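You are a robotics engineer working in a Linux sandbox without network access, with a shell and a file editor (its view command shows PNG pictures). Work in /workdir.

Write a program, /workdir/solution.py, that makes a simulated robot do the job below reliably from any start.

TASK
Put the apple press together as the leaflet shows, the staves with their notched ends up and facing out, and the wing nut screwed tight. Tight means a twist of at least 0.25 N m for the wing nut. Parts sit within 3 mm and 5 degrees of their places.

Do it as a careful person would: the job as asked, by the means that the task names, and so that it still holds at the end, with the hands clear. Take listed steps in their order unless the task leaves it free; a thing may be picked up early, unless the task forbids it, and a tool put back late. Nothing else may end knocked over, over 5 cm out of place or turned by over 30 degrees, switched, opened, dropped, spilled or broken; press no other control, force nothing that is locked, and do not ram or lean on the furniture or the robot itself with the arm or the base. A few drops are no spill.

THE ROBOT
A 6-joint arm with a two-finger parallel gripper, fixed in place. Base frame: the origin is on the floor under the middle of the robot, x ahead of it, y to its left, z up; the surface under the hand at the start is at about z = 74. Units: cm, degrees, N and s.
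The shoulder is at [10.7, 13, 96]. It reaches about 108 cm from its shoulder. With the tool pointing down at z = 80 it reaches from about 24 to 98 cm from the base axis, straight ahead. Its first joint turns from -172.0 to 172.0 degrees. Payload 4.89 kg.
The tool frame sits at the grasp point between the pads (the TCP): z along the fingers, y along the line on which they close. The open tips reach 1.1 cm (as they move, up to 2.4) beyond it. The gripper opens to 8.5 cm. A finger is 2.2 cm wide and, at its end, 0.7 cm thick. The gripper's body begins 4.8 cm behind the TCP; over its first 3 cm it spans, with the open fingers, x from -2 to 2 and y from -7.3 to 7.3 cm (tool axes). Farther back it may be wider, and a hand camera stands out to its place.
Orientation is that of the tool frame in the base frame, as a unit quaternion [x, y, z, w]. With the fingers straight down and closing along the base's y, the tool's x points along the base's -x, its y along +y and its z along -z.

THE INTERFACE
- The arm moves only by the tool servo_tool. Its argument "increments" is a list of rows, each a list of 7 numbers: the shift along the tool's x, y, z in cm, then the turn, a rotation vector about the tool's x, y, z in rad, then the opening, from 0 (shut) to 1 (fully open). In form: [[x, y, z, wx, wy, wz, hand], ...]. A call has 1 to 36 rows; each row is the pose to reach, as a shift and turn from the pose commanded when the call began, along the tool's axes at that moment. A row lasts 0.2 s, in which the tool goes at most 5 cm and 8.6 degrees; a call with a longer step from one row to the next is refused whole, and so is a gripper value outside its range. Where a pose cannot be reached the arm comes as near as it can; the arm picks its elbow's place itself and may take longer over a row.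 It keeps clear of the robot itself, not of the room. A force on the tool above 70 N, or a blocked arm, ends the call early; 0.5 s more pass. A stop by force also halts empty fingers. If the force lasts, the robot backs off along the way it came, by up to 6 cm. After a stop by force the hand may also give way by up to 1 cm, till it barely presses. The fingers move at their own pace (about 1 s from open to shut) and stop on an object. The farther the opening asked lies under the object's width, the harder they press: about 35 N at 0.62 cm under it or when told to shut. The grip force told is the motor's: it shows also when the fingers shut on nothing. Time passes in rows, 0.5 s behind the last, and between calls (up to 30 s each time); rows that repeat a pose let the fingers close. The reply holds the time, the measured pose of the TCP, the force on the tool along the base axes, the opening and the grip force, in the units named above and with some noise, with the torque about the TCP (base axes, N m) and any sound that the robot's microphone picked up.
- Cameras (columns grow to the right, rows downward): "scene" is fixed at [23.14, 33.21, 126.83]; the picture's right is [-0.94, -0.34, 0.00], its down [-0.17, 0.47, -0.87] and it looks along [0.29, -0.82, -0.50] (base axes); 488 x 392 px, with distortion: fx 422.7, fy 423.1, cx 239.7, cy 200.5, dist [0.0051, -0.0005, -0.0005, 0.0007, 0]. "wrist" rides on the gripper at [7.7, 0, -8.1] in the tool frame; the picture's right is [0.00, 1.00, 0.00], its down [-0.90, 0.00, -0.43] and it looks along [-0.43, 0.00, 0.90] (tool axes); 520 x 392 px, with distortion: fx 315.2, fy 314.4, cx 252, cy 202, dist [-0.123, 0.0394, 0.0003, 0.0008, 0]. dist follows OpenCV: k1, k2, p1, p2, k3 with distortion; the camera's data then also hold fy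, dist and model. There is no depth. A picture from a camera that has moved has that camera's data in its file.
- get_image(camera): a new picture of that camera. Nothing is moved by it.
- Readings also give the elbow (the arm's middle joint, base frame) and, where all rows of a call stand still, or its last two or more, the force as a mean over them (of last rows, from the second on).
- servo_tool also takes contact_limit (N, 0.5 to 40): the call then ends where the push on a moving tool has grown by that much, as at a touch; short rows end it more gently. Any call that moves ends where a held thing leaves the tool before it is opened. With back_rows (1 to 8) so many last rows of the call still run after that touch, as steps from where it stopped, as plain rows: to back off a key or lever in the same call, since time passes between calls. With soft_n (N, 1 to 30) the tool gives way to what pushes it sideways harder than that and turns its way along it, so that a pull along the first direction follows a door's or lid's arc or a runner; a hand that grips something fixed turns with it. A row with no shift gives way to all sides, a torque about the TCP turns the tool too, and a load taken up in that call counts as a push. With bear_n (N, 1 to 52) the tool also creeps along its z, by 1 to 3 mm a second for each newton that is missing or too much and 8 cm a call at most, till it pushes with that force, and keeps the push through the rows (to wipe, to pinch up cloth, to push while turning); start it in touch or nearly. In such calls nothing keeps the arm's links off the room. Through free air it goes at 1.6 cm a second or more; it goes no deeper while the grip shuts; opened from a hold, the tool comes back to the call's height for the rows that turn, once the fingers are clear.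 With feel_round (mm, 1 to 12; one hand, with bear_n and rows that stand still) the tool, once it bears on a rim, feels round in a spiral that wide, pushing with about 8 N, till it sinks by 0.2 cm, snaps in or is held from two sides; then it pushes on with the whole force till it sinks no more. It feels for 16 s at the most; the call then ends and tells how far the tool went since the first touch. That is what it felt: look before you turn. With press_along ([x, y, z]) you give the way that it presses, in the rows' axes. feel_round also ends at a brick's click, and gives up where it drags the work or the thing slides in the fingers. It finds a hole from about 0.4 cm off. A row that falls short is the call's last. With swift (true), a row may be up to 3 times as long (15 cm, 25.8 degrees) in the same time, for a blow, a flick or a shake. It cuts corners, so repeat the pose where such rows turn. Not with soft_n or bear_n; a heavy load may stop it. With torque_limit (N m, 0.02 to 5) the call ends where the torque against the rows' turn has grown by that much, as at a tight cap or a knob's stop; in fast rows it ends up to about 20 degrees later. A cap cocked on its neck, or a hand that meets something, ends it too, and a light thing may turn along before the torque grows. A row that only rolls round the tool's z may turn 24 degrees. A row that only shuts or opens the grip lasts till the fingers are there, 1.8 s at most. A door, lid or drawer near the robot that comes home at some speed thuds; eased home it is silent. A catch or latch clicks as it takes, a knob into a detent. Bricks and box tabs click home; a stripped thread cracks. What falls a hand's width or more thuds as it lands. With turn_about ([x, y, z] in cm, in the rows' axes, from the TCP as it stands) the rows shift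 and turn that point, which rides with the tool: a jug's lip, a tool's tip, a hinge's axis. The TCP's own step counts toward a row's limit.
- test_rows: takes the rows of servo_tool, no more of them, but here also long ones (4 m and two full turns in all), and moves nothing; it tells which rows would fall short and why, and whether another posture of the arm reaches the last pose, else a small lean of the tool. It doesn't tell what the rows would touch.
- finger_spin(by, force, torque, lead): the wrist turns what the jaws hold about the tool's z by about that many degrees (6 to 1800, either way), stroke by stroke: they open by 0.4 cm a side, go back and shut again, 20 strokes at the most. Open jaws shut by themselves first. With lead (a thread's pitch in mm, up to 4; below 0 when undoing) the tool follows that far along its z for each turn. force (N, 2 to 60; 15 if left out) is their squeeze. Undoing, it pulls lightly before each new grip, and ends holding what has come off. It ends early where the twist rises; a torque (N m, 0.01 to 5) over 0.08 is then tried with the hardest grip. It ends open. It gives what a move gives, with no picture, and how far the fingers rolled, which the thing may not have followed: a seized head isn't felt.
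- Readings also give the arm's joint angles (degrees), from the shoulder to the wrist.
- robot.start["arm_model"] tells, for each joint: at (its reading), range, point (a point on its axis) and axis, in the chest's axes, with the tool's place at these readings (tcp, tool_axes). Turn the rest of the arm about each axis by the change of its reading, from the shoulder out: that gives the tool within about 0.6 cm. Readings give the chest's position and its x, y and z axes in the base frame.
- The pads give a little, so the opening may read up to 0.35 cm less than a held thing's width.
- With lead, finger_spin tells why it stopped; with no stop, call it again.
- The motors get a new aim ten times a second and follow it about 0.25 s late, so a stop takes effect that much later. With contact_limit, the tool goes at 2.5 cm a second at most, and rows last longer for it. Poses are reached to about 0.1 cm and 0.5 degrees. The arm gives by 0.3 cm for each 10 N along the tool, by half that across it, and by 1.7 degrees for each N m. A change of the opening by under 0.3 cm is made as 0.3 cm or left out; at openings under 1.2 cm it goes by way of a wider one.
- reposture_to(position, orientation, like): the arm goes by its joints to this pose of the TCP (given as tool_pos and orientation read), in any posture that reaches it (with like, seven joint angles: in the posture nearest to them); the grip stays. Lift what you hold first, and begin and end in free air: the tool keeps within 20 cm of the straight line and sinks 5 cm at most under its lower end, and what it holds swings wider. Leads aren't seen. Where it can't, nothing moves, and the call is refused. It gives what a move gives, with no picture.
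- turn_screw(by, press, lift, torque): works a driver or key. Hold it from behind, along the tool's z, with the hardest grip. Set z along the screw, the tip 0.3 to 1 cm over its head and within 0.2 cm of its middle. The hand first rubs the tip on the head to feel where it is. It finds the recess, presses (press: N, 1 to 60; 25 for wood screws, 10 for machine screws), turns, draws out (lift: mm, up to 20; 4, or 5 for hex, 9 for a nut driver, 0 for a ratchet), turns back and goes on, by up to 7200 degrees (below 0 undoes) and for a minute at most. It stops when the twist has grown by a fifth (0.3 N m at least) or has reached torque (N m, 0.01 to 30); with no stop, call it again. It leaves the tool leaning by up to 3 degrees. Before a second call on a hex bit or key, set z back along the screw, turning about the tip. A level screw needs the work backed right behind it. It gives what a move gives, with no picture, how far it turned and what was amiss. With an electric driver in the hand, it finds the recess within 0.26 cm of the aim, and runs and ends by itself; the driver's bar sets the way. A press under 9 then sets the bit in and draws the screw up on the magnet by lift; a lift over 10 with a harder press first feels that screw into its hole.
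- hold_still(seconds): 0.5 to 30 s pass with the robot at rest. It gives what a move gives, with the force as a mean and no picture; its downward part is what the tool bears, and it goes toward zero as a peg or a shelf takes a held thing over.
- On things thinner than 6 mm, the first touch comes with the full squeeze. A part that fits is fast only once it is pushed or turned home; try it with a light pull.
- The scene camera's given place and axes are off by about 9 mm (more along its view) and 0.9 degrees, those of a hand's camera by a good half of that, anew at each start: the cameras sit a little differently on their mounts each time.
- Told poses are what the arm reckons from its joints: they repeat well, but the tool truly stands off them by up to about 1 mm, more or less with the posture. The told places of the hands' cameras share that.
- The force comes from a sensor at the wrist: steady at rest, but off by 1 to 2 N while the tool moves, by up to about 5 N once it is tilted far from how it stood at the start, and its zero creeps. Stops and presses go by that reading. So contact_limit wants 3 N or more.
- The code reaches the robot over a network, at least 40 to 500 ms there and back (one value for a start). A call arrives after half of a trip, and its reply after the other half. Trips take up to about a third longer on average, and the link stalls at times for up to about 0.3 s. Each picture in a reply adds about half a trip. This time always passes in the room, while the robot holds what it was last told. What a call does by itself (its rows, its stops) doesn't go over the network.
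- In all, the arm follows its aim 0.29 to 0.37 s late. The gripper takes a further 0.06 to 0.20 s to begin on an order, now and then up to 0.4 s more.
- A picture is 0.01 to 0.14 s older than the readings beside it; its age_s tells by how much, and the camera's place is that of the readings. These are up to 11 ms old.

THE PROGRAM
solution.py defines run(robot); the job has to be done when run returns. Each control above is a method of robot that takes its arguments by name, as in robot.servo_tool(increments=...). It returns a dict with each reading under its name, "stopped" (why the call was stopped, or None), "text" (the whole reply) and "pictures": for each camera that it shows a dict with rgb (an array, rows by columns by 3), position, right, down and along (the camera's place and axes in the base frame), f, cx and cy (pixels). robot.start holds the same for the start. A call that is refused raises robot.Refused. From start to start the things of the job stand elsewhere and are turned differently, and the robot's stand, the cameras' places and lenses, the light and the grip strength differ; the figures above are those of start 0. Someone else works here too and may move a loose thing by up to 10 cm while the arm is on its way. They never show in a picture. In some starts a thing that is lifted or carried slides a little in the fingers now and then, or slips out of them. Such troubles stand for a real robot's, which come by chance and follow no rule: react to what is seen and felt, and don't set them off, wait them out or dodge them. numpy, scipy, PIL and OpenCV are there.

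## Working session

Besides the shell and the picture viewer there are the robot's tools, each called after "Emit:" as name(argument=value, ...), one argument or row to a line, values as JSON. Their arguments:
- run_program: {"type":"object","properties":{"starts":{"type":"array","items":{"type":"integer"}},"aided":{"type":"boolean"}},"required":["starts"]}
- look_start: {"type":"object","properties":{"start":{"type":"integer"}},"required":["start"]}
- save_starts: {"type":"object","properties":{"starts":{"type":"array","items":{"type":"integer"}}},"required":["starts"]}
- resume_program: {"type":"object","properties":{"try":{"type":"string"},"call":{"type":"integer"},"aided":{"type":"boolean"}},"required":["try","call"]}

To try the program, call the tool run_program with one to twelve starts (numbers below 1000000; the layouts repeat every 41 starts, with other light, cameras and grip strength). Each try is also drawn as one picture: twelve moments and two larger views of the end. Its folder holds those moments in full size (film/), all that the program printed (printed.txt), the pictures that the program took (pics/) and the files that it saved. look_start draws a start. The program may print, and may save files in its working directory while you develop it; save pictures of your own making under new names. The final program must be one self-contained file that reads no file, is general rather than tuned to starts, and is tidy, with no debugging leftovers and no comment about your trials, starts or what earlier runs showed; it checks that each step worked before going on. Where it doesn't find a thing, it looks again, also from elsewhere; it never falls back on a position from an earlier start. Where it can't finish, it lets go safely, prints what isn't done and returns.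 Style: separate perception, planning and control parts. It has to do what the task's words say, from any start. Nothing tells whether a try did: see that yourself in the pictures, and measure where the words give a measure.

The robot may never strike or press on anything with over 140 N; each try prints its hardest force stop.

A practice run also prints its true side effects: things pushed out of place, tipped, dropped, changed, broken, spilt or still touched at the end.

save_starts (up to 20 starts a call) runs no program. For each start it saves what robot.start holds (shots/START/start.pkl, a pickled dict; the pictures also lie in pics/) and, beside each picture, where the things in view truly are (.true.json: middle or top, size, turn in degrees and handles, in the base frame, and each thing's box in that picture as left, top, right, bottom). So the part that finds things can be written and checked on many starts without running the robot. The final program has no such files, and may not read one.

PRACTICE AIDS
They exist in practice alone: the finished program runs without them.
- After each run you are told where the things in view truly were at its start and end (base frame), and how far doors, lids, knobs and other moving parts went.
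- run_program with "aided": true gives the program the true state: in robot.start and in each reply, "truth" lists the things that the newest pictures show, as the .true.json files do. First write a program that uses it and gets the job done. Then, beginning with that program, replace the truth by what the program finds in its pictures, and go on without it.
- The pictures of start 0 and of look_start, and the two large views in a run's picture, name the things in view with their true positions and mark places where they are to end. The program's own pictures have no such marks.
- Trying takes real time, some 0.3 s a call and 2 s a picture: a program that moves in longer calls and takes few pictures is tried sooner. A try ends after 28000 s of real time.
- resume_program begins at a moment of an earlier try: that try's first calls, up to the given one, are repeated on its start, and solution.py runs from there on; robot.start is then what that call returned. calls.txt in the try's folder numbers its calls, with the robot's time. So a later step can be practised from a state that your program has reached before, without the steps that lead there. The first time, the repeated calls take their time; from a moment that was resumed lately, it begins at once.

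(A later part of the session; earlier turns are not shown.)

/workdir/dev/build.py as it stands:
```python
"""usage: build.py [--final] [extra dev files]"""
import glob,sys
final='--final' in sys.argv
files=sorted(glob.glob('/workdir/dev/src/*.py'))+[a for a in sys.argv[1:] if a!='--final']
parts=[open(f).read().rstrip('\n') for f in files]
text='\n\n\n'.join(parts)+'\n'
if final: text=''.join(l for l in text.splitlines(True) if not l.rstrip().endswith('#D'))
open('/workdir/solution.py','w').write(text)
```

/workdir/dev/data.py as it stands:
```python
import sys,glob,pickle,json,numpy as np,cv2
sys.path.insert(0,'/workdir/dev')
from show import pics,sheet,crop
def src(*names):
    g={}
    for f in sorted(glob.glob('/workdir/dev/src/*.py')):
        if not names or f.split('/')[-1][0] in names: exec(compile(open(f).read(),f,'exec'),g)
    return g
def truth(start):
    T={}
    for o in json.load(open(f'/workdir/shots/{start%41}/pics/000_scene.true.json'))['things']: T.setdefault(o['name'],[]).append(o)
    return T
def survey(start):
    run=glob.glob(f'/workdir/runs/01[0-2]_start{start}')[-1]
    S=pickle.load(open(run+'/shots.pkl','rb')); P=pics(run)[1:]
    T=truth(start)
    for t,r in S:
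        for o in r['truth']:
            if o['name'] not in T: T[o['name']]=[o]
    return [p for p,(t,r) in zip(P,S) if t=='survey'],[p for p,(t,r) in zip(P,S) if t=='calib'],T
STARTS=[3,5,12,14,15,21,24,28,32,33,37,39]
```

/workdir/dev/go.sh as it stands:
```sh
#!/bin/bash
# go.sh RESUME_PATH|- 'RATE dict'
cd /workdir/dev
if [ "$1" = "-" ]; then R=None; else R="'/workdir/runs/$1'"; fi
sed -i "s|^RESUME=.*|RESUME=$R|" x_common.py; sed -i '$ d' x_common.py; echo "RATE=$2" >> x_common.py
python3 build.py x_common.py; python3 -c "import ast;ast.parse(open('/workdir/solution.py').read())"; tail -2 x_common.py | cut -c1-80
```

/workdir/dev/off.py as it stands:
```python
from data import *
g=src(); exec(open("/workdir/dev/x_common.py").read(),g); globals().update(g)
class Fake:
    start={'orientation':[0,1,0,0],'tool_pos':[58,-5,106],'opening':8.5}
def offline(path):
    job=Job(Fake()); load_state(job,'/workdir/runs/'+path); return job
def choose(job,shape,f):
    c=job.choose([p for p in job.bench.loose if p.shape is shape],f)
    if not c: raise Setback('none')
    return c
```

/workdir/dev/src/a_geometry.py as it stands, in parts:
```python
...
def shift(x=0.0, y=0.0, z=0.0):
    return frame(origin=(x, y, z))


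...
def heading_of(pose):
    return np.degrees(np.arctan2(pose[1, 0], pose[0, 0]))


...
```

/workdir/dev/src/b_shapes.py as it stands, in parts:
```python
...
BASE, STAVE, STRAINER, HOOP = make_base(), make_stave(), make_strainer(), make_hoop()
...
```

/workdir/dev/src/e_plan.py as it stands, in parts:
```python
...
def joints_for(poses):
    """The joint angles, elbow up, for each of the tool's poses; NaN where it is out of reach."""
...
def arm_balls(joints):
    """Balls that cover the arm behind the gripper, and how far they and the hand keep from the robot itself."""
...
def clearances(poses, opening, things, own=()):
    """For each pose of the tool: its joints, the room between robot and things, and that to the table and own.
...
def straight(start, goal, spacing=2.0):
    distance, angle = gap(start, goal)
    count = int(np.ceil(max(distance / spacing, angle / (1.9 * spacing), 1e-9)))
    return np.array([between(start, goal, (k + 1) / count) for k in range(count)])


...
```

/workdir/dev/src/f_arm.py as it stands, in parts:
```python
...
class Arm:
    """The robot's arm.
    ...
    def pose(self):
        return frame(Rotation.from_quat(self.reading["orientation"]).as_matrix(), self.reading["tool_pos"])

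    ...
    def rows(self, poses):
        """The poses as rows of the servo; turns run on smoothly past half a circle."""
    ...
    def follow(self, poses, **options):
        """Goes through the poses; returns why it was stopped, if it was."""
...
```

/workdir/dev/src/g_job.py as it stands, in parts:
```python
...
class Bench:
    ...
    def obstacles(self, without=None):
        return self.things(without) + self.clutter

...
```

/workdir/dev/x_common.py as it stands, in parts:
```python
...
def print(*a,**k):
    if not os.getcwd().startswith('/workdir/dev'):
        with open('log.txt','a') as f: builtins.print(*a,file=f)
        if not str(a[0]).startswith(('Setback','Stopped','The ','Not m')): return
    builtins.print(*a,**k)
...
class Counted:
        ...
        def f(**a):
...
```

Emit:
resume_program(
  try="052_start67",
  call=334,
)

```text
start 67: the program ran to its end; ended at 965 s after 168 calls; force stops 0; side effects: none; picture: runs/060_start67/film.png
truly, at the start (base frame, cm): press base middle [65.3, -40.0, 84.0], turned -90.0 degrees; oak stave middle [61.8, -7.4, 79.5], turned 66.0 degrees; oak stave middle [53.5, -20.9, 79.5], turned -143.0 degrees; oak stave middle [56.7, -0.8, 79.5], turned 55.0 degrees; oak stave middle [49.8, -43.0, 79.5], turned -112.0 degrees; oak stave middle [46.3, -20.1, 79.5], turned 40.0 degrees; oak stave middle [78.2, 3.2, 79.5], turned 0.0 degrees; oak stave middle [81.7, -32.8, 79.5], turned -169.0 degrees; oak stave middle [83.2, -7.5, 79.5], turned -15.0 degrees; steel strainer middle [70.7, -57.9, 75.2], turned -175.0 degrees; iron hoop middle [52.5, -68.6, 74.9], turned 133.0 degrees; beech follower middle [90.0, -67.0, 78.6], turned 61.0 degrees; pressing block middle [60.0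, -19.2, 75.2], turned -102.0 degrees; brass collar middle [47.3, -28.4, 74.6], turned 51.0 degrees; wing nut middle [50.0, -3.1, 75.2], turned -64.0 degrees; stave holder middle [71.0, -13.0, 75.3], turned -90.0 degrees
truly, at the end (base frame, cm): press base middle [65.3, -40.0, 84.0], turned -90.0 degrees; oak stave middle [70.8, -35.7, 82.5], turned 135.0 degrees; oak stave middle [72.6, -40.0, 82.5], turned 90.0 degrees; oak stave middle [70.8, -44.3, 82.5], turned 45.0 degrees; oak stave middle [62.2, -35.7, 82.5], turned -135.0 degrees; oak stave middle [60.4, -40.0, 82.5], turned -90.0 degrees; oak stave middle [66.5, -33.9, 82.5], turned 180.0 degrees; oak stave middle [66.5, -46.1, 82.5], turned 0.0 degrees; oak stave middle [62.2, -44.3, 82.5], turned -45.0 degrees; iron hoop middle [66.4, -40.0, 86.5], turned -90.0 degrees; beech follower middle [66.5, -40.0, 84.0], turned 87.0 degrees; pressing block middle [66.4, -40.0, 89.8], turned 90.0 degrees; brass collar middle [66.5, -40.0, 91.6], turned -39.0 degrees; wing nut middle [66.5, -40.0, 93.9], turned -173.0 degrees
The press is put together; its wing nut is tight at 0.44 N m.
```

```bash
cd /workdir; grep -v "support\|turn \|twist\|down " runs/060_start67/log.txt | cut -c1-170 | head -70
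```

```text
resumed /workdir/runs/052_start67/state_334.pkl
STATE 334 t 599.3
SABOTAGE swing [np.float64(22.944153977342356), np.float64(19.378696105070574)]
  swung hoop 0.81 -0.2  0.67 11.6
  swung block 0.69 -0.2  0.70 179.8
   NOTE swing hoop t 629.7  [-1.7, 1.1, 1.0] 1.4 
   swung t 633.1  [-1.8, 0.4, 1.2] 1.4 
  swung hoop 0.82 -0.1  0.65 120.7
  swung block 0.72 -0.1  0.73 -0.1
   NOTE swing block t 665.0  [-1.6, 0.6, 1.2] 4.2 
   swung t 668.1  [-1.2, 0.8, 0.9] 4.2 
  swung hoop 0.80 0.0  0.65 170.5
  swung block 0.84 0.1  0.84 180.0
SABOTAGE done
wing nut [49.89 -3.19 75.16] cost 4.7 False lean 30
  confirm 0.92 [ 0.03  0.06  0.    0.   -0.   -0.34]
  confirm 0.88 [ 0.01 -0.    0.    0.   -0.   -0.09]
   shut t 700.2  [-1.6, 0.9, 1.8] 5.56 
  held 0.88 0.82 0.73 [-0.  0.  0.  0. -0. -0.]
wing nut [67.    6.   75.69] cost 0.0 True lean 0
  swung hoop 0.65 -0.2  0.84 22.8
  swung block 0.22 9.6  0.87 19.4
   NOTE swing hoop t 751.4  [-0.9, 0.7, 1.2] 1.4 
   swung t 754.8  [-0.3, 0.4, 1.5] 1.4 
  swung hoop 0.85 0.0  0.70 169.3
  swung block 0.83 -0.3  0.82 179.6
   NOTE swing block t 785.5  [-0.8, 0.4, 1.5] 4.2 
   swung t 788.5  [-1.0, 0.9, 1.7] 4.2 
  swung hoop 0.81 0.0  0.67 10.6
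  swung block 0.71 0.3  0.69 0.3
  confirm 0.97 [-0.06  0.04  0.    0.   -0.   -0.49]
  confirm 0.97 [-0.02 -0.    0.    0.   -0.    0.09]
   shut t 821.8  [-0.9, 0.5, 1.4] 5.56 
  held 0.92 0.87 0.79 [0. 0. 0. 0. 0. 0.]
  base [-0.02  0.01 -0.15]
   seat 0 short 0.07 err [-0.01  0.02]
   pull [ 0.    0.    0.01  0.   -0.   -0.  ] t 845.4 STOP [-1.3, 1.7, -0.1] 5.56 
   tight after 2175.0701169862427
  swung hoop 0.80 -0.0  0.66 10.9
  swung block 0.67 -0.2  0.68 -0.0
The press is put together; its wing nut is tight at 0.44 N m.
```

Emit:
resume_program(
  try="052_start84",
  call=433,
)

```text
start 84: the program ran to its end; ended at 1380 s after 198 calls; force stops 0; side effects: none; picture: runs/061_start84/film.png
truly, at the start (base frame, cm): press base middle [81.6, -3.3, 84.0], turned -45.0 degrees; oak stave middle [83.2, 30.9, 79.5], turned 170.0 degrees; oak stave middle [71.7, 28.4, 79.5], turned -56.0 degrees; oak stave middle [64.9, 2.2, 79.5], turned -59.0 degrees; oak stave middle [88.8, 13.1, 79.5], turned 88.0 degrees; oak stave middle [44.3, 29.3, 79.5], turned 28.0 degrees; oak stave middle [52.5, -2.5, 79.5], turned -149.0 degrees; oak stave middle [44.6, 9.2, 79.5], turned 178.0 degrees; oak stave middle [49.6, 30.8, 79.5], turned 124.0 degrees; steel strainer middle [71.6, -18.6, 75.2], turned -152.0 degrees; iron hoop middle [94.0, -25.8, 74.9], turned 91.0 degrees; beech follower middle [105.2, -10.2, 78.6], turned -131.0 degrees; pressing block middle [58.7, 10.5, 75.2], turned -105.0 degrees; brass collar middle [65.4, 41.4, 74.6], turned -15.0 degrees; wing nut middle [60.8, -5.3, 75.2], turned 82.0 degrees; stave holder middle [66.5, 19.8, 75.3], turned -45.0 degrees
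truly, at the end (base frame, cm): press base middle [81.6, -3.3, 84.0], turned -45.0 degrees; oak stave middle [82.4, 3.6, 82.5], turned 180.0 degrees; oak stave middle [76.3, -2.4, 82.5], turned -90.0 degrees; oak stave middle [86.7, -6.8, 82.5], turned 45.0 degrees; oak stave middle [86.7, 1.9, 82.5], turned 135.0 degrees; oak stave middle [82.4, -8.5, 82.5], turned 0.0 degrees; oak stave middle [88.5, -2.5, 82.5], turned 90.0 degrees; oak stave middle [78.1, -6.7, 82.5], turned -45.0 degrees; oak stave middle [78.1, 1.9, 82.5], turned -135.0 degrees; steel strainer middle [82.5, -2.4, 78.2], turned -120.0 degrees; iron hoop middle [82.4, -2.4, 86.5], turned 135.0 degrees; beech follower middle [82.4, -2.4, 84.0], turned -89.0 degrees; pressing block middle [82.3, -2.5, 89.8], turned 135.0 degrees; brass collar middle [82.3, -2.4, 91.6], turned 176.0 degrees; wing nut middle [82.4, -2.4, 93.9], turned -140.0 degrees
The press is put together; its wing nut is tight at 0.52 N m.
```

```bash
cd /workdir/dev; ./go.sh - "{'*':0.4,'wing nut':0.8,'collar':0.8,'block':0.7,'rows':(3,18),'most':2}"
```

```text
    if rng.random()<RATE.get(a.load.shape.name,RATE['*']): FUSE[:]=int(rng.integ
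RATE={'*':0.4,'wing nut':0.8,'collar':0.8,'block':0.7,'rows':(3,18),'most':2}
```

Emit:
run_program(
  starts=[492027,3,9,14,22,30],
)

```text
start 492027: the program ran to its end; ended at 2115 s after 1014 calls; force stops 0; side effects: none; picture: runs/062_start492027/film.png
truly, at the start (base frame, cm): press base middle [63.2, -13.8, 84.0], turned -87.0 degrees; oak stave middle [87.5, 5.4, 79.5], turned -36.0 degrees; oak stave middle [62.3, 14.4, 79.5], turned -2.0 degrees; oak stave middle [85.6, 22.2, 79.5], turned -2.0 degrees; oak stave middle [90.1, 29.4, 79.5], turned 169.0 degrees; oak stave middle [69.9, 26.5, 79.5], turned 3.0 degrees; oak stave middle [93.3, 10.9, 79.5], turned 21.0 degrees; oak stave middle [64.3, 21.2, 79.5], turned 98.0 degrees; oak stave middle [79.5, -6.7, 79.5], turned -63.0 degrees; steel strainer middle [84.4, -29.6, 75.2], turned -92.0 degrees; iron hoop middle [58.7, -50.2, 74.9], turned -114.0 degrees; beech follower middle [85.3, -47.9, 78.6], turned -21.0 degrees; pressing block middle [56.3, 7.5, 75.2], turned -154.0 degrees; brass collar middle [59.4, 28.1, 74.6], turned -179.0 degrees; wing nut middle [67.0, 3.0, 75.2], turned 85.0 degrees
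truly, at the end (base frame, cm): press base middle [63.2, -13.8, 84.0], turned -87.0 degrees; oak stave middle [70.4, -13.4, 82.5], turned 93.0 degrees; oak stave middle [60.3, -18.2, 82.5], turned -42.0 degrees; oak stave middle [64.0, -7.6, 82.5], turned -177.0 degrees; oak stave middle [68.9, -17.7, 82.5], turned 49.0 degrees; oak stave middle [59.8, -9.7, 82.5], turned -132.0 degrees; oak stave middle [68.3, -9.1, 82.5], turned 139.0 degrees; oak stave middle [109.3, -42.8, 74.7], turned -104.0 degrees; oak stave middle [64.7, -19.8, 82.5], turned 3.0 degrees; steel strainer middle [64.4, -13.7, 78.2], turned -72.0 degrees; iron hoop middle [58.7, -50.2, 74.9], turned -114.0 degrees; beech follower middle [85.3, -47.9, 78.6], turned -21.0 degrees; pressing block middle [56.3, 7.5, 75.2], turned -154.0 degrees; brass collar middle [59.4, 28.1, 74.6], turned -179.0 degrees; wing nut middle [67.0, 3.0, 75.2], turned 85.0 degrees
Setback: the stave slipped out of the fingers
Setback: the stave slipped out of the fingers
Setback: the stave is not where it was
Setback: the stave slipped out of the fingers
Setback: the stave slipped out of the fingers
Setback: the stave slipped out of the fingers
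Setback: the stave slipped out of the fingers
Setback: the stave slipped out of the fingers
Setback: the arm fell short of its way
Setback: the stave slipped out of the fingers
Setback: the stave slipped out of the fingers
Setback: the stave slipped out of the fingers
Setback: found no way to move the stave
Setback: found no way to move the stave
Setback: found no way to move the stave
Setback: found no way to move the stave
Setback: found no way to move the stave
Setback: found no way to move the stave
Setback: found no way to move the stave
Setback: found no way to move the stave
Setback: found no way to move the stave
Stopped: the stave could not be mounted
Traceback (most recent call last):
  File "solution.py", line 2368, in run
    stage()
    ~~~~~^^
  File "solution.py", line 2342, in assemble
    raise Setback(f"the {shape.name} could not be mounted")
<run_path>.Setback: the stave could not be mounted
Not mounted: stave, hoop, follower, block, collar, wing nut.

start 3: the program ran to its end; ended at 1541 s after 819 calls; force stops 0; side effects: gk press strainer was dropped, not set down; gk press collar was dropped, not set down; gk press block was dropped, not set down; picture: runs/062_start3/film.png
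truly, at the start (base frame, cm): press base middle [40.1, -46.3, 84.0], turned 178.0 degrees; oak stave middle [32.3, -30.3, 79.5], turned -24.0 degrees; oak stave middle [30.8, -4.1, 79.5], turned 97.0 degrees; oak stave middle [62.2, -36.3, 79.5], turned -134.0 degrees; oak stave middle [41.9, -26.6, 79.5], turned -125.0 degrees; oak stave middle [59.7, -41.9, 79.5], turned 83.0 degrees; oak stave middle [63.3, -0.3, 79.5], turned 141.0 degrees; oak stave middle [67.5, -20.2, 79.5], turned 171.0 degrees; oak stave middle [31.4, -16.2, 79.5], turned 52.0 degrees; steel strainer middle [63.6, -50.8, 75.2], turned 90.0 degrees; iron hoop middle [40.1, -69.6, 74.9], turned -158.0 degrees; beech follower middle [64.1, -72.1, 78.6], turned -78.0 degrees; pressing block middle [41.7, -18.8, 75.2], turned -22.0 degrees; brass collar middle [51.1, 3.9, 74.6], turned 87.0 degrees; wing nut middle [67.2, -29.9, 75.2], turned 22.0 degrees; stave holder middle [56.0, -18.0, 75.3], turned -90.0 degrees
truly, at the end (base frame, cm): press base middle [40.1, -46.3, 84.0], turned 178.0 degrees; oak stave middle [44.5, -43.3, 82.5], turned 134.0 degrees; oak stave middle [39.9, -53.5, 82.5], turned -2.0 degrees; oak stave middle [35.9, -43.0, 82.5], turned -137.0 degrees; oak stave middle [44.3, -51.9, 82.5], turned 43.0 degrees; oak stave middle [46.2, -47.6, 82.5], turned 88.0 degrees; oak stave middle [40.3, -41.4, 82.5], turned 179.0 degrees; oak stave middle [35.7, -51.6, 82.5], turned -46.0 degrees; oak stave middle [34.0, -47.3, 82.5], turned -92.0 degrees; steel strainer middle [40.1, -47.4, 78.2], turned 133.0 degrees; iron hoop middle [40.2, -47.5, 86.5], turned 179.0 degrees; beech follower middle [40.2, -47.4, 84.0], turned -65.0 degrees; pressing block middle [40.1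, -47.5, 89.8], turned 178.0 degrees; brass collar middle [40.1, -47.5, 91.6], turned -101.0 degrees; wing nut middle [40.1, -47.5, 93.9], turned 162.0 degrees
Setback: the strainer slipped out of the fingers
Setback: the strainer slipped out of the fingers
Setback: the stave slipped out of the fingers
Setback: the stave slipped out of the fingers
Setback: the stave slipped out of the fingers
Setback: the stave slipped out of the fingers
Setback: the block slipped out of the fingers
Setback: the collar slipped out of the fingers
Setback: the collar slipped out of the fingers
Setback: the wing nut slipped out of the fingers
Setback: the wing nut slipped out of the fingers
The press is put together; its wing nut is tight at 0.47 N m.

start 9: the program ran to its end; ended at 2015 s after 1007 calls; force stops 0; side effects: none; picture: runs/062_start9/film.png
truly, at the start (base frame, cm): press base middle [63.8, 21.6, 84.0], turned -43.0 degrees; oak stave middle [79.5, 43.9, 79.5], turned 120.0 degrees; oak stave middle [80.5, 35.6, 79.5], turned -163.0 degrees; oak stave middle [58.5, 55.4, 79.5], turned 46.0 degrees; oak stave middle [68.6, 39.3, 79.5], turned -64.0 degrees; oak stave middle [46.8, 40.4, 79.5], turned 13.0 degrees; oak stave middle [36.3, 31.6, 79.5], turned 4.0 degrees; oak stave middle [41.3, 23.6, 79.5], turned 171.0 degrees; oak stave middle [51.6, 62.2, 79.5], turned -64.0 degrees; steel strainer middle [85.1, 16.6, 75.2], turned -32.0 degrees; iron hoop middle [78.5, 0.2, 74.9], turned 127.0 degrees; beech follower middle [104.1, 6.8, 78.6], turned -123.0 degrees; pressing block middle [49.2, 33.5, 75.2], turned -146.0 degrees; brass collar middle [33.3, 52.4, 74.6], turned 164.0 degrees; wing nut middle [40.7, 65.4, 75.2], turned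 75.0 degrees
truly, at the end (base frame, cm): press base middle [63.8, 21.6, 84.0], turned -43.0 degrees; oak stave middle [60.4, 18.0, 82.5], turned -42.0 degrees; oak stave middle [60.1, 26.6, 82.5], turned -133.0 degrees; oak stave middle [70.6, 22.8, 82.5], turned 92.0 degrees; oak stave middle [59.1, 41.4, 76.5], turned -120.0 degrees; oak stave middle [69.0, 18.4, 82.5], turned 47.0 degrees; oak stave middle [58.5, 22.2, 82.5], turned -87.0 degrees; oak stave middle [56.1, 31.4, 74.7], turned 122.0 degrees; oak stave middle [68.7, 27.0, 82.5], turned 137.0 degrees; steel strainer middle [64.6, 22.6, 78.2], turned 78.0 degrees; iron hoop middle [78.5, 0.2, 74.9], turned 127.0 degrees; beech follower middle [104.1, 6.8, 78.6], turned -123.0 degrees; pressing block middle [49.1, 33.5, 75.2], turned -146.0 degrees; brass collar middle [33.3, 52.4, 74.6], turned 164.0 degrees; wing nut middle [40.7, 65.4, 75.2], turned 75.0 degrees
Setback: the strainer slipped out of the fingers
Setback: the stave slipped out of the fingers
Setback: the stave slipped out of the fingers
Setback: the hand met something on its way to the stave
Setback: the hand met something on its way to the stave
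Setback: the hand met something on its way to the stave
Setback: the stave is not where it was
Setback: the stave slipped out of the fingers
Setback: the stave slipped out of the fingers
Setback: the hand met something on its way to the stave
Setback: the hand met something on its way to the stave
Setback: the hand met something on its way to the stave
Setback: the hand met something on its way to the stave
Setback: the hand met something on its way to the stave
Setback: the hand met something on its way to the stave
Setback: the fingers did not close squarely on the stave
Setback: the hand met something on its way to the stave
Setback: the hand met something on its way to the stave
Setback: the fingers did not close squarely on the stave
Setback: the hand met something on its way to the stave
Setback: the stave is not where it was
Setback: the hand met something on its way to the stave
Setback: the hand met something on its way to the stave
Setback: the hand met something on its way to the stave
Setback: the hand met something on its way to the stave
Setback: the hand met something on its way to the stave
Setback: the fingers did not close squarely on the stave
Setback: the hand met something on its way to the stave
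Setback: the hand met something on its way to the stave
Stopped: the stave could not be mounted
Traceback (most recent call last):
  File "solution.py", line 2368, in run
    stage()
    ~~~~~^^
  File "solution.py", line 2342, in assemble
    raise Setback(f"the {shape.name} could not be mounted")
<run_path>.Setback: the stave could not be mounted
Not mounted: stave, stave, hoop, follower, block, collar, wing nut.

start 14: the program ran to its end; ended at 1068 s after 577 calls; force stops 0; side effects: none; picture: runs/062_start14/film.png
truly, at the start (base frame, cm): press base middle [42.2, 61.5, 84.0], turned -4.0 degrees; oak stave middle [16.7, 44.2, 79.5], turned -16.0 degrees; oak stave middle [26.1, 54.4, 79.5], turned 170.0 degrees; oak stave middle [1.6, 75.3, 79.5], turned -91.0 degrees; oak stave middle [21.4, 41.0, 79.5], turned 84.0 degrees; oak stave middle [35.4, 45.3, 79.5], turned 46.0 degrees; oak stave middle [18.5, 75.2, 79.5], turned -59.0 degrees; oak stave middle [14.7, 49.8, 79.5], turned -70.0 degrees; oak stave middle [4.3, 48.6, 79.5], turned 67.0 degrees; steel strainer middle [65.0, 73.3, 75.2], turned -29.0 degrees; iron hoop middle [68.1, 45.7, 74.9], turned 126.0 degrees; beech follower middle [80.6, 69.2, 78.6], turned -175.0 degrees; pressing block middle [47.5, 77.5, 75.2], turned 175.0 degrees; brass collar middle [41.7, 44.3, 74.6], turned -143.0 degrees; wing nut middle [-5.9, 59.0, 75.2], turned 134.0 degrees
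truly, at the end (base frame, cm): press base middle [42.2, 61.5, 84.0], turned -4.0 degrees; oak stave middle [41.8, 56.6, 82.5], turned -4.0 degrees; oak stave middle [48.3, 62.2, 82.5], turned 86.0 degrees; oak stave middle [42.7, 68.7, 82.5], turned 176.0 degrees; oak stave middle [38.3, 67.3, 82.5], turned -140.0 degrees; oak stave middle [46.2, 58.1, 82.5], turned 41.0 degrees; oak stave middle [37.7, 58.7, 82.5], turned -49.0 degrees; oak stave middle [36.2, 63.1, 82.5], turned -94.0 degrees; oak stave middle [46.9, 66.6, 82.5], turned 131.0 degrees; steel strainer middle [42.3, 62.7, 78.2], turned -4.0 degrees; iron hoop middle [42.2, 62.7, 86.5], turned 176.0 degrees; beech follower middle [42.2, 62.8, 84.0], turned -127.0 degrees; pressing block middle [42.2, 62.7, 89.8], turned -4.0 degrees; brass collar middle [42.2, 62.6, 91.6], turned 31.0 degrees; wing nut middle [42.3, 62.7, 93.9], turned 101.0 degrees
Setback: the stave stands otherwise than was thought
Setback: the stave stands otherwise than was thought
Setback: the stave slipped out of the fingers
Setback: the collar slipped out of the fingers
Setback: the wing nut slipped out of the fingers
Setback: the wing nut slipped out of the fingers
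The press is put together; its wing nut is tight at 0.51 N m.

start 22: the program ran to its end; ended at 2086 s after 1136 calls; force stops 0; side effects: none; picture: runs/062_start22/film.png
truly, at the start (base frame, cm): press base middle [62.2, 39.0, 84.0], turned -43.0 degrees; oak stave middle [26.4, 50.5, 79.5], turned 110.0 degrees; oak stave middle [72.8, 52.1, 79.5], turned -170.0 degrees; oak stave middle [56.8, 71.0, 79.5], turned 106.0 degrees; oak stave middle [60.9, 64.2, 79.5], turned -139.0 degrees; oak stave middle [25.9, 61.0, 79.5], turned 84.0 degrees; oak stave middle [67.3, 60.1, 79.5], turned 152.0 degrees; oak stave middle [52.2, 74.8, 79.5], turned -149.0 degrees; oak stave middle [28.1, 55.7, 79.5], turned 131.0 degrees; steel strainer middle [86.2, 34.7, 75.2], turned 26.0 degrees; iron hoop middle [83.1, 5.4, 74.9], turned -34.0 degrees; beech follower middle [67.8, 19.1, 78.6], turned -46.0 degrees; pressing block middle [37.0, 54.1, 75.2], turned 69.0 degrees; brass collar middle [38.8, 79.0, 74.6], turned 52.0 degrees; wing nut middle [44.8, 46.4, 75.2], turned 172.0 degrees; stave holder middle [45.3, 62.2, 75.3], turned -45.0 degrees
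truly, at the end (base frame, cm): press base middle [62.2, 39.0, 84.0], turned -43.0 degrees; oak stave middle [67.4, 35.7, 82.5], turned 47.0 degrees; oak stave middle [58.9, 35.4, 82.5], turned -43.0 degrees; oak stave middle [63.2, 33.8, 82.5], turned 2.0 degrees; oak stave middle [62.7, 45.8, 82.5], turned -178.0 degrees; oak stave middle [67.1, 44.3, 82.5], turned 137.0 degrees; oak stave middle [69.0, 40.1, 82.5], turned 92.0 degrees; oak stave middle [56.9, 39.6, 82.5], turned -88.0 degrees; oak stave middle [58.5, 44.0, 82.5], turned -132.0 degrees; iron hoop middle [63.1, 39.9, 86.5], turned 137.0 degrees; beech follower middle [63.0, 39.8, 84.0], turned 33.0 degrees; pressing block middle [63.0, 39.9, 89.8], turned -43.0 degrees; brass collar middle [63.0, 39.8, 91.6], turned 6.0 degrees; wing nut middle [60.0, 48.3, 79.8], turned 16.0 degrees
Setback: the stave slipped out of the fingers
Setback: the arm fell short of its way
Setback: the block slipped out of the fingers
Setback: the wing nut slipped out of the fingers
Setback: the wing nut is nowhere to be seen
Setback: the wing nut is nowhere to be seen
Setback: the wing nut is nowhere to be seen
Stopped: the wing nut could not be mounted
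Traceback (most recent call last):
  File "solution.py", line 2368, in run
    stage()
    ~~~~~^^
  File "solution.py", line 2342, in assemble
    raise Setback(f"the {shape.name} could not be mounted")
<run_path>.Setback: the wing nut could not be mounted
Not mounted: wing nut.

start 30: the program ran to its end; ended at 2026 s after 947 calls; force stops 0; side effects: none; picture: runs/062_start30/film.png
truly, at the start (base frame, cm): press base middle [68.1, -8.7, 84.0], turned 44.0 degrees; oak stave middle [47.4, 39.7, 79.5], turned -162.0 degrees; oak stave middle [61.5, 49.4, 79.5], turned 24.0 degrees; oak stave middle [39.5, 35.6, 79.5], turned 170.0 degrees; oak stave middle [74.0, 21.7, 79.5], turned 65.0 degrees; oak stave middle [60.7, 42.1, 79.5], turned -68.0 degrees; oak stave middle [52.2, 37.0, 79.5], turned 49.0 degrees; oak stave middle [48.8, 8.4, 79.5], turned -105.0 degrees; oak stave middle [42.8, 26.6, 79.5], turned -24.0 degrees; steel strainer middle [86.1, 5.0, 75.2], turned -34.0 degrees; iron hoop middle [91.1, -28.8, 74.9], turned -52.0 degrees; beech follower middle [96.9, -9.3, 78.6], turned 96.0 degrees; pressing block middle [44.5, 19.1, 75.2], turned 39.0 degrees; brass collar middle [57.5, 9.3, 74.6], turned -70.0 degrees; wing nut middle [53.2, -0.2, 75.2], turned -40.0 degrees; stave holder middle [59.2, 27.8, 75.3], turned -44.0 degrees
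truly, at the end (base frame, cm): press base middle [68.1, -8.7, 84.0], turned 44.0 degrees; oak stave middle [71.6, -3.6, 82.5], turned 134.0 degrees; oak stave middle [73.4, -7.9, 82.5], turned 89.0 degrees; oak stave middle [63.0, -12.1, 82.5], turned -46.0 degrees; oak stave middle [63.0, -3.5, 82.5], turned -136.0 degrees; oak stave middle [71.6, -12.2, 82.5], turned 45.0 degrees; oak stave middle [61.2, -7.8, 82.5], turned -91.0 degrees; oak stave middle [67.2, -13.9, 82.5], turned -1.0 degrees; oak stave middle [67.4, -1.8, 82.5], turned 179.0 degrees; iron hoop middle [67.3, -7.8, 86.5], turned 45.0 degrees; beech follower middle [67.3, -7.8, 84.0], turned 41.0 degrees; pressing block middle [67.3, -7.8, 89.8], turned -136.0 degrees; brass collar middle [67.3, -7.8, 91.6], turned -151.0 degrees; wing nut middle [67.3, -7.9, 93.9], turned 30.0 degrees
Setback: the stave slipped out of the fingers
Setback: the stave slipped out of the fingers
Setback: the stave slipped out of the fingers
Setback: the stave slipped out of the fingers
Setback: the stave slipped out of the fingers
Setback: the stave slipped out of the fingers
Setback: the block slipped out of the fingers
Setback: the block slipped out of the fingers
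Setback: the block slipped out of the fingers
Setback: the wing nut slipped out of the fingers
Setback: the wing nut slipped out of the fingers
The press is put together; its wing nut is tight at 0.45 N m.
```

```bash
cd /workdir; grep -n "SABOTAGE\|Setback\|hunt\|found\|cost\|NOTE" runs/062_start9/log.txt | cut -c1-150 | sed -n 1,120p
```

```text
3:strainer [85.12 16.73 75.15] cost 2.0 True lean 38
7:SABOTAGE strainer [ 81.71  19.5  103.23]
8:Setback: the strainer slipped out of the fingers
9:   at [ 81.71  19.5  103.23] t 95.3 SABOTAGE [-0.8, 2.1, 0.4] 0.0 
16:  hunt strainer 1.17 [81.63 20.7  75.15] down [0. 0. 1.]  0.93 0.79 0.11
17:  found strainer off 99.00
18:strainer [81.63 20.7  75.15] cost 2.0 True lean 38
34:stave [58.51 55.53 79.5 ] cost 0.5 True lean 40
38:SABOTAGE stave [ 57.98  55.04 106.98]
39:Setback: the stave slipped out of the fingers
40:   at [ 57.98  55.04 106.98] t 200.5 SABOTAGE [-0.6, 3.2, 0.2] 0.0 
48:  hunt stave 1.12 [46.09 60.3  74.7 ] down [-1.  0. -0.]  0.89 0.90 0.07
49:  hunt stave 1.06 [46.1  60.32 74.7 ] down [-1.  0. -0.]  0.82 0.93 0.07
51:  found stave off 99.00
52:  hunt stave 1.09 [48.94 67.04 74.7 ] down [ 1. -0. -0.]  0.86 0.92 0.07
53:  hunt stave 1.11 [48.95 67.02 74.7 ] down [ 1. -0.  0.]  0.87 0.94 0.07
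55:  found stave off 99.00
56:stave [68.65 39.46 79.5 ] cost 0.5 True lean 40
60:SABOTAGE stave [ 68.61  35.67 109.23]
61:Setback: the stave slipped out of the fingers
62:   at [ 68.61  35.67 109.23] t 330.0 SABOTAGE [-0.8, 0.5, 0.8] 0.0 
69:  hunt stave 0.87 [57.32 42.94 76.54] down [-0.01  1.    0.02] free 0.76 0.54 0.26
70:  hunt stave 0.89 [57.3  42.91 76.54] down [-0.    1.    0.01] free 0.76 0.65 0.22
72:  found stave off 99.00
73:NOTE cut off stave
74:stave [57.3  42.91 76.54] cost 19.2 False lean 49
79:Setback: the hand met something on its way to the stave
91:stave [79.53 44.03 79.5 ] cost 0.5 True lean 40
106:NOTE cut off stave
107:stave [57.28 42.94 76.51] cost 19.3 False lean 49
112:Setback: the hand met something on its way to the stave
123:NOTE cut off stave
124:stave [57.34 42.94 76.48] cost 19.2 False lean 50
129:Setback: the hand met something on its way to the stave
140:NOTE cut off stave
141:stave [57.33 42.93 76.52] cost 23.2 False lean 50
144:Setback: the stave is not where it was
154:  hunt stave 0.84 [58.14 42.36 76.46] down [-0.02  1.    0.01] free 0.70 0.72 0.25
155:  hunt stave 0.88 [58.14 42.34 76.48] down [-0.    1.    0.01] free 0.73 0.75 0.27
157:  found stave off 99.00
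158:stave [46.77 40.55 79.5 ] cost 0.6 True lean 40
172:stave [80.43 35.78 79.5 ] cost 0.7 True lean 32
186:stave [41.32 23.75 79.5 ] cost 1.0 True lean 32
190:SABOTAGE stave [62.76 36.12 95.68]
191:Setback: the stave slipped out of the fingers
192:   at [62.76 36.12 95.68] t 758.2 SABOTAGE [1.6, -1.4, -0.2] 0.0 
197:  hunt stave 0.97 [56.03 31.61 74.7 ] down [1. 0. 0.]  0.77 0.73 0.07
198:  hunt stave 0.99 [56.04 31.6  74.7 ] down [ 1.  0. -0.]  0.77 0.84 0.07
200:  found stave off 99.00
201:stave [36.35 31.73 79.5 ] cost 1.0 True lean 32
205:SABOTAGE stave [48.01 36.55 93.  ]
206:Setback: the stave slipped out of the fingers
207:   at [48.01 36.55 93.  ] t 858.6 SABOTAGE [1.7, -2.2, -0.7] 0.0 
213:  hunt stave 1.11 [40.53 41.31 74.7 ] down [ 1. -0. -0.]  0.88 0.89 0.07
214:  hunt stave 1.13 [40.51 41.31 74.7 ] down [ 1. -0. -0.]  0.90 0.93 0.07
216:  found stave off 99.00
217:stave [46.1  60.32 74.7 ] cost 10.3 False lean 22
225:stave [76.  39.  79.5] cost 0.7 True lean 32
240:stave [48.95 67.02 74.7 ] cost 5.1 False lean 35
248:stave [58.  63.  79.5] cost 1.7 True lean 24
263:stave [58.14 42.34 76.48] cost 10.5 False lean 24
268:Setback: the hand met something on its way to the stave
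275:stave [58.12 42.32 76.5 ] cost 11.4 False lean 49
280:Setback: the hand met something on its way to the stave
287:stave [58.17 42.37 76.44] cost 11.3 False lean 49
292:Setback: the hand met something on its way to the stave
299:stave [58.15 42.34 76.5 ] cost 14.6 False lean 25
304:Setback: the hand met something on its way to the stave
311:stave [58.16 42.35 76.49] cost 15.3 False lean 49
316:Setback: the hand met something on its way to the stave
323:stave [58.14 42.34 76.49] cost 15.4 False lean 50
328:Setback: the hand met something on its way to the stave
335:stave [40.51 41.31 74.7 ] cost 5.3 False lean 35
343:stave [76.  39.  79.5] cost 1.7 True lean 24
359:stave [58.14 42.34 76.52] cost 10.4 False lean 25
365:Setback: the fingers did not close squarely on the stave
371:stave [58.15 42.34 76.48] cost 11.4 False lean 49
376:Setback: the hand met something on its way to the stave
382:stave [58.14 42.35 76.48] cost 11.4 False lean 50
387:Setback: the hand met something on its way to the stave
393:stave [58.16 42.35 76.53] cost 14.5 False lean 25
399:Setback: the fingers did not close squarely on the stave
405:stave [58.14 42.34 76.5 ] cost 15.4 False lean 50
410:Setback: the hand met something on its way to the stave
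416:stave [58.14 42.34 76.48] cost 15.4 False lean 50
419:Setback: the stave is not where it was
424:  hunt stave 0.88 [58.77 41.79 76.43] down [-0.01  1.    0.01] free 0.74 0.71 0.22
425:  hunt stave 0.84 [58.76 41.76 76.49] down [-0.01  1.    0.01] free 0.69 0.74 0.28
427:  found stave off 99.00
428:stave [58.76 41.76 76.49] cost 17.1 False lean 24
433:Setback: the hand met something on its way to the stave
439:stave [58.73 41.74 76.51] cost 18.3 False lean 49
444:Setback: the hand met something on its way to the stave
450:stave [58.77 41.8  76.44] cost 19.4 False lean 50
455:Setback: the hand met something on its way to the stave
461:stave [58.78 41.77 76.51] cost 21.1 False lean 25
466:Setback: the hand met something on its way to the stave
472:stave [58.77 41.77 76.5 ] cost 22.5 False lean 50
477:Setback: the hand met something on its way to the stave
483:stave [58.77 41.77 76.49] cost 23.2 False lean 50
489:Setback: the fingers did not close squarely on the stave
495:stave [58.76 41.76 76.55] cost 25.2 False lean 25
500:Setback: the hand met something on its way to the stave
506:stave [58.76 41.76 76.49] cost 26.5 False lean 49
511:Setback: the hand met something on its way to the stave
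```

```bash
cd /workdir; grep -n "SABOTAGE\|Setback\|hunt\|found\|cost\|NOTE" runs/062_start22/log.txt | cut -c1-150 | tail -32; echo;  grep -n "SABOTAGE\|Setback\|found\|cost\|NOTE" runs/062_start492027/log.txt | cut -c1-150 | tail -42 | head -32
```

```text
108:stave [26.59 50.51 79.5 ] cost 2.3 True lean 24
122:stave [28.27 55.67 79.5 ] cost 1.7 True lean 24
136:stave [61.55 63.01 74.7 ] cost 8.3 False lean 0
144:Setback: the arm fell short of its way
149:  hunt stave 1.21 [80.86 36.69 74.7 ] down [ 1. -0. -0.]  0.98 0.94 0.07
150:  hunt stave 1.20 [80.84 36.68 74.7 ] down [ 1. -0. -0.]  0.96 0.96 0.07
152:  found stave off 99.00
153:stave [80.84 36.68 74.7 ] cost 6.5 False lean 22
161:stave [82.  30.  79.5] cost 1.7 True lean 24
176:hoop [83.18  5.26 74.86] cost 1.8 True lean 12
189:follower [67.89 19.03 78.55] cost 1.2 True lean 28
202:block [37.15 54.02 75.17] cost 0.6 True lean 0
206:SABOTAGE block [ 49.13  54.12 101.99]
207:Setback: the block slipped out of the fingers
208:   at [ 49.13  54.12 101.99] t 717.5 SABOTAGE [-0.4, -0.2, 0.7] 0.0 
211:  hunt block 1.06 [49.31 54.   77.74] down [0.02 0.   1.  ] free 0.85 0.87 0.13
212:  hunt block 1.06 [49.3  54.02 77.76] down [-0.01  0.01  1.  ] free 0.86 0.90 0.15
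214:  found block off 99.00
215:block [49.3  54.02 77.76] cost 1.5 True lean 1
230:collar [39.   78.89 74.59] cost 2.6 True lean 0
244:wing nut [44.98 46.38 75.16] cost 3.5 False lean 38
248:SABOTAGE wing nut [ 65.5   45.35 101.65]
249:Setback: the wing nut slipped out of the fingers
250:   at [ 65.5   45.35 101.65] t 866.5 SABOTAGE [-0.5, -0.4, 0.8] 0.0 
252:  hunt wing nut 0.64 [59.27 48.07 80.67] down [ 0.48 -0.72  0.5 ] free 0.61 0.11 0.41
253:Setback: the wing nut is nowhere to be seen
256:  hunt wing nut 0.67 [60.1  48.21 79.78] down [0.17 0.87 0.47] free 0.64 0.09 -0.45
257:  hunt wing nut 0.53 [60.27 48.38 80.95] down [ 0.17  0.76 -0.62] free 0.53 0.08 0.42
258:Setback: the wing nut is nowhere to be seen
261:  hunt wing nut 0.66 [60.15 48.21 79.78] down [-0.17 -0.88  0.45] free 0.63 0.08 -0.43
262:  hunt wing nut 0.53 [60.26 48.37 80.9 ] down [ 0.15  0.79 -0.59] free 0.53 0.08 0.40
263:Setback: the wing nut is nowhere to be seen

225:stave [98.79 11.38 74.7 ] cost 9.0 False lean 22
231:SABOTAGE stave [94.25 11.58 88.36]
232:Setback: the stave slipped out of the fingers
233:   at [94.25 11.58 88.36] t 1109.4 SABOTAGE [-0.5, 0.1, 0.5] 0.0 
237:  found stave off 99.00
238:stave [ 67.23 -35.41  74.7 ] cost 5.2 False lean 35
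246:stave [ 73.  -33.   79.5] cost 1.7 True lean 24
250:Setback: the stave slipped out of the fingers
257:  found stave off 99.00
258:stave [97.79 11.07 74.7 ] cost 9.0 False lean 22
271:  found stave off 99.00
272:stave [ 81.27 -34.85  74.7 ] cost 9.1 False lean 0
280:Setback: the arm fell short of its way
288:  found stave off 99.00
289:stave [ 85.05 -11.97  74.7 ] cost 5.0 False lean 45
297:stave [ 85.  -12.   79.5] cost 1.7 True lean 24
312:stave [ 79.16 -27.56  74.7 ] cost 5.1 False lean 45
318:Setback: the stave slipped out of the fingers
324:  found stave off 99.00
325:stave [ 85.71 -29.18  74.7 ] cost 6.0 False lean 20
331:SABOTAGE stave [ 88.13 -38.56  91.17]
332:Setback: the stave slipped out of the fingers
333:   at [ 88.13 -38.56  91.17] t 1732.0 SABOTAGE [0.0, 0.8, 1.1] 0.0 
338:  found stave off 99.00
339:stave [101.25 -39.53  74.7 ] cost 11.2 False lean 45
345:SABOTAGE stave [ 96.24 -39.74  90.56]
346:Setback: the stave slipped out of the fingers
347:   at [ 96.24 -39.74  90.56] t 1828.6 SABOTAGE [-0.3, -0.1, 0.7] 0.0 
352:  found stave off 99.00
353:NOTE nudge stave [100.35 -39.5   74.73] [ 5.2 -3.   0. ] [ 0.71 -0.   -0.71]
359:  found stave off 99.00
360:NOTE nudge stave [104.83 -41.2   74.7 ] [ 5.2 -3.   0. ] [ 0.71 -0.   -0.71]
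```

```bash
cd /workdir; sed -n 263,268p runs/062_start9/log.txt; sed -n 136,148p runs/062_start22/log.txt; sed -n 272,281p runs/062_start492027/log.txt; cd dev; python3 - <<'E'
from off import *
for d in ('062_start9','062_start22','062_start492027'):
    st=sorted(glob.glob('/workdir/runs/'+d+'/state_*.pkl'),key=lambda f:int(f.split('_')[-1][:-4]))
    job=offline(st[-1][len('/workdir/runs/'):]); print(d,[int(f.split('_')[-1][:-4]) for f in st],[(t.shape.name,t.middle,round(heading_of(t.pose))) for t in job.bench.scenery])
E
ls ../runs/062_start9/pics | grep png | sort -n | tail -30 | tr '\n' ' '
```

```text
stave [58.14 42.34 76.48] cost 10.5 False lean 24
    support stave 0.77 of 202
  confirm 1.00 [-0.01 -0.01  0.02  0.28 -0.65 -0.07]
    support stave 0.80 of 266
  confirm 1.00 [-0.02 -0.01  0.01 -0.05  0.2  -0.02]
Setback: the hand met something on its way to the stave
stave [61.55 63.01 74.7 ] cost 8.3 False lean 0
    support stave 0.92 of 176
  confirm 1.00 [-0. -0.  0. -0.  0.  0.]
    support stave 0.90 of 214
  confirm 1.00 [-0.   -0.    0.   -0.    0.    0.02]
   shut t 468.5  [-0.6, 0.1, 0.8] 3.79 
  held 0.49 0.54 0.76 [ 0.75 -0.04 -0.27 -0.23 -7.11 -0.04]
   down [ 0.06 -0.11 -0.22 -0.1  -3.23 -0.33] t 486.0 STOP [0.3, -4.6, 0.1] 3.79 
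Setback: the arm fell short of its way
   at [82.68 24.73 83.  ] t 490.5  [0.8, -3.9, -1.3] 5.04 
    support follower 1.00 of 519
    support hoop 0.90 of 965
    support stave 0.02 of 364
stave [ 81.27 -34.85  74.7 ] cost 9.1 False lean 0
    support stave 0.95 of 158
  confirm 1.00 [ 0.    0.01 -0.    0.    0.    0.06]
    support stave 0.80 of 188
  confirm 1.00 [ 0.01  0.   -0.    0.    0.    0.01]
   shut t 1454.0  [-1.0, 0.5, 1.1] 3.8 
  held 0.55 0.52 0.58 [ 0.45  0.03 -0.29  0.23 -5.01  0.08]
   down [ 0.01 -0.05 -0.25 -0.16  0.14  0.04] t 1472.2 STOP [2.7, -1.6, 4.1] 3.8 
Setback: the arm fell short of its way
   at [ 72.57 -38.73  82.81] t 1477.1  [2.3, -1.2, 2.6] 5.0 
062_start9 [37, 88, 230, 331, 353, 479, 521, 698] [('leaflet', array([93.83, 49.43, 87.65]), 48), ('stave holder', array([52.26, 48.21, 75.25]), 135)]
062_start22 [37, 58, 83, 109, 131, 153, 217, 240, 265, 353, 377, 401, 461, 484] [('leaflet', array([80.12, 67.97, 87.65]), 41), ('stave holder', array([45.39, 62.12, 75.25]), 135)]
062_start492027 [38, 58, 150, 175, 239, 294, 336, 406, 753] [('leaflet', array([105.07, -13.97,  87.65]), -5), ('stave holder', array([75.98, 12.01, 75.25]), 90)]
959_wrist.png 963_wrist.png 966_wrist.png 968_wrist.png 973_wrist.png 977_wrist.png 980_wrist.png 984_wrist.png 987_wrist.png 989_wrist.png 996_wrist.png 1000_wrist.png 1003_wrist.png 1007_wrist.png 1010_wrist.png 1012_wrist.png 1019_wrist.png 1023_wrist.png 1026_wrist.png 1030_wrist.png 1033_wrist.png 1035_wrist.png 1041_wrist.png 1045_wrist.png 1048_wrist.png 1052_wrist.png 1055_wrist.png 1057_wrist.png 1063_wrist.png 1067_wrist.png 
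```

View /workdir/runs/062_start9/film.png

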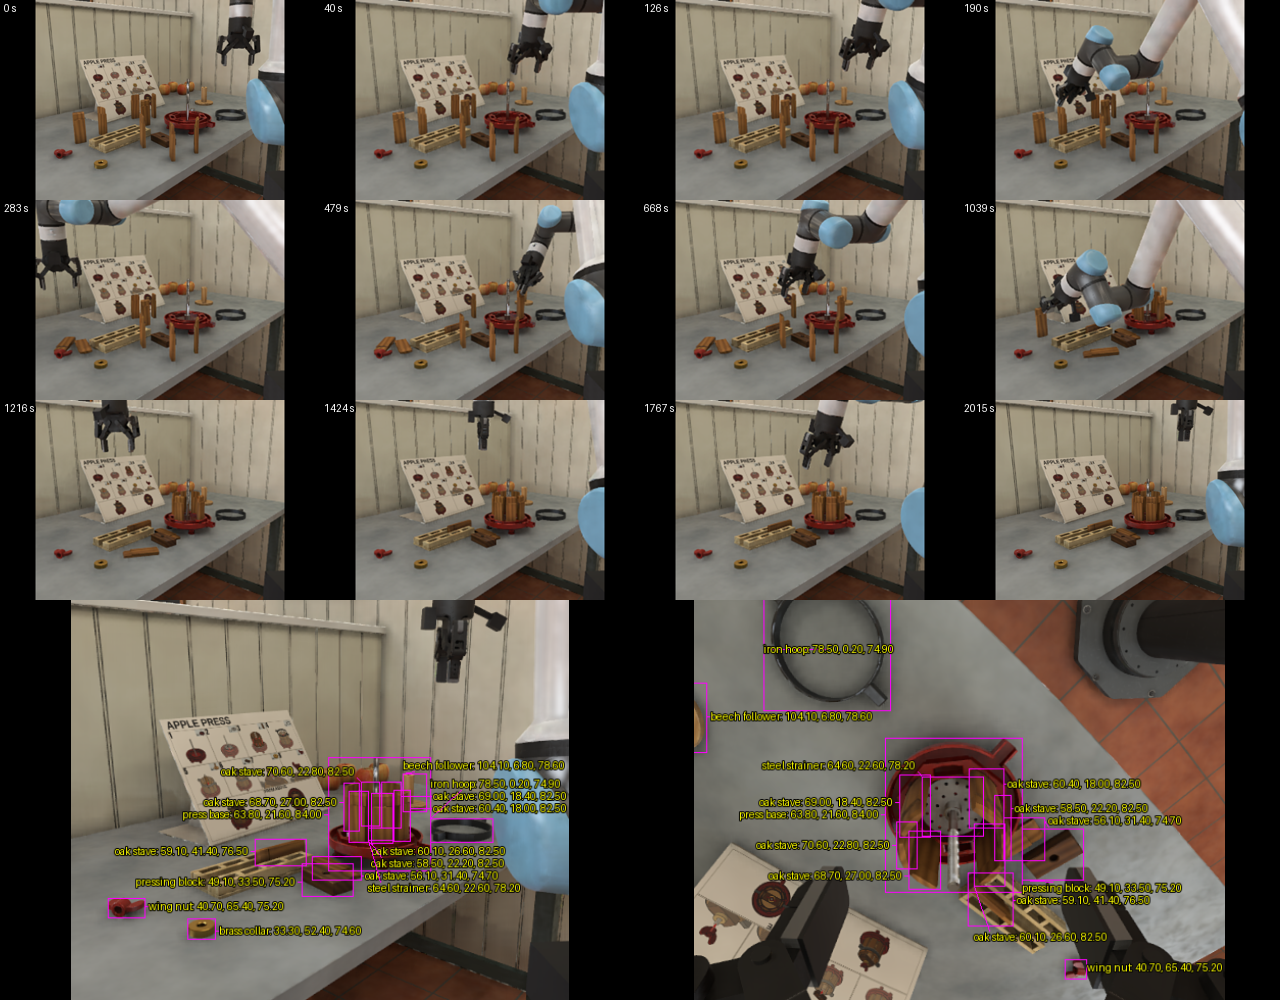

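```bash
cd /workdir/dev; python3 - <<'E'
from off import *
job=offline('062_start22/state_265.pkl')
part,move=choose(job,STAVE,True)
print(part.middle,move.cost,move.target[:3,3],move.grasp.width)
T=move.target@move.hold
print(T)
P=np.array([T@shift(z=-b) for b in (0,2,4.5,7,9)])
print(P[:,:3,3]); print(joints_for(P)); j,r,u=clearances(P,5,job.bench.obstacles(part)); print(r,u)
balls,radii,least=arm_balls(j); print(least, (balls[...,2]-radii).min(1))
E
grep -n "48[0-9]\.\|49[0-2]\." ../runs/062_start22/calls.txt; ls ../runs/062_start22/*.jpg | grep "04[6-9]\|050"
```

```text
stave [61.55 63.01 74.7 ] cost 8.3 False lean 0
[61.55 63.01 74.7 ] 8.299102283196431 [82. 30. 74.] 3.8
[[ 0.    0.98 -0.17 82.31]
 [ 0.    0.17  0.98 28.25]
 [ 1.    0.    0.   83.3 ]
 [ 0.    0.    0.    1.  ]]
[[82.31 28.25 83.3 ]
 [82.66 26.28 83.3 ]
 [83.09 23.82 83.3 ]
 [83.52 21.36 83.3 ]
 [83.87 19.39 83.3 ]]
[[ -6.42  79.26  26.44  15.71  16.42  -0.  ]
 [ -7.79  80.07  24.75  14.82  17.79  -0.  ]
 [ -9.49  81.4   21.96  13.35  19.49  -0.  ]
 [-11.16  83.23  18.1   11.33  21.16  -0.  ]
 [-12.47  85.35  13.67   9.02  22.47  -0.  ]]
[2.58 2.18 2.18 2.18 2.18] [3.9 3.9 3.9 3.9 3.9]
[5.73 5.74 5.76 5.78 5.79] [78.3 78.3 78.3 78.3 78.3]
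280:280 481.6 s servo_tool
281:281 482.5 s servo_tool
282:282 483.6 s servo_tool
283:283 486.0 s servo_tool
284:284 487.7 s servo_tool
285:285 489.0 s servo_tool
286:286 490.5 s hold_still
287:287 490.6 s test_rows
816:816 1481.1 s servo_tool
817:817 1481.1 s get_image
818:818 1481.3 s test_rows
819:819 1486.1 s servo_tool
820:820 1488.6 s servo_tool
821:821 1488.6 s get_image
822:822 1488.7 s test_rows
../runs/062_start22/0479_held.jpg
```

```bash
cd /workdir/dev; cat > p50.py <<'E'
def run(robot):
    arm=Arm(robot); arm.jaws=5.0
    np.set_printoptions(precision=2,suppress=True,linewidth=170)
    print(robot.start['joint angles'],robot.start['tool_pos'],joints_for(arm.pose[None]))
    path=straight(arm.aim,arm.aim@shift(z=-9),2.0)
    print(robot.test_rows(increments=arm.rows(path)))
    arm.follow(path); print(arm.reading['text'][:900]); print(joints_for(arm.pose[None]))
    for k in range(3):
        arm.aim=arm.pose
        arm.follow(straight(arm.aim,path[-1],0.5)); print(arm.reading['text'][:500])
E
python3 build.py --final p50.py
```

```text
(no output)
```

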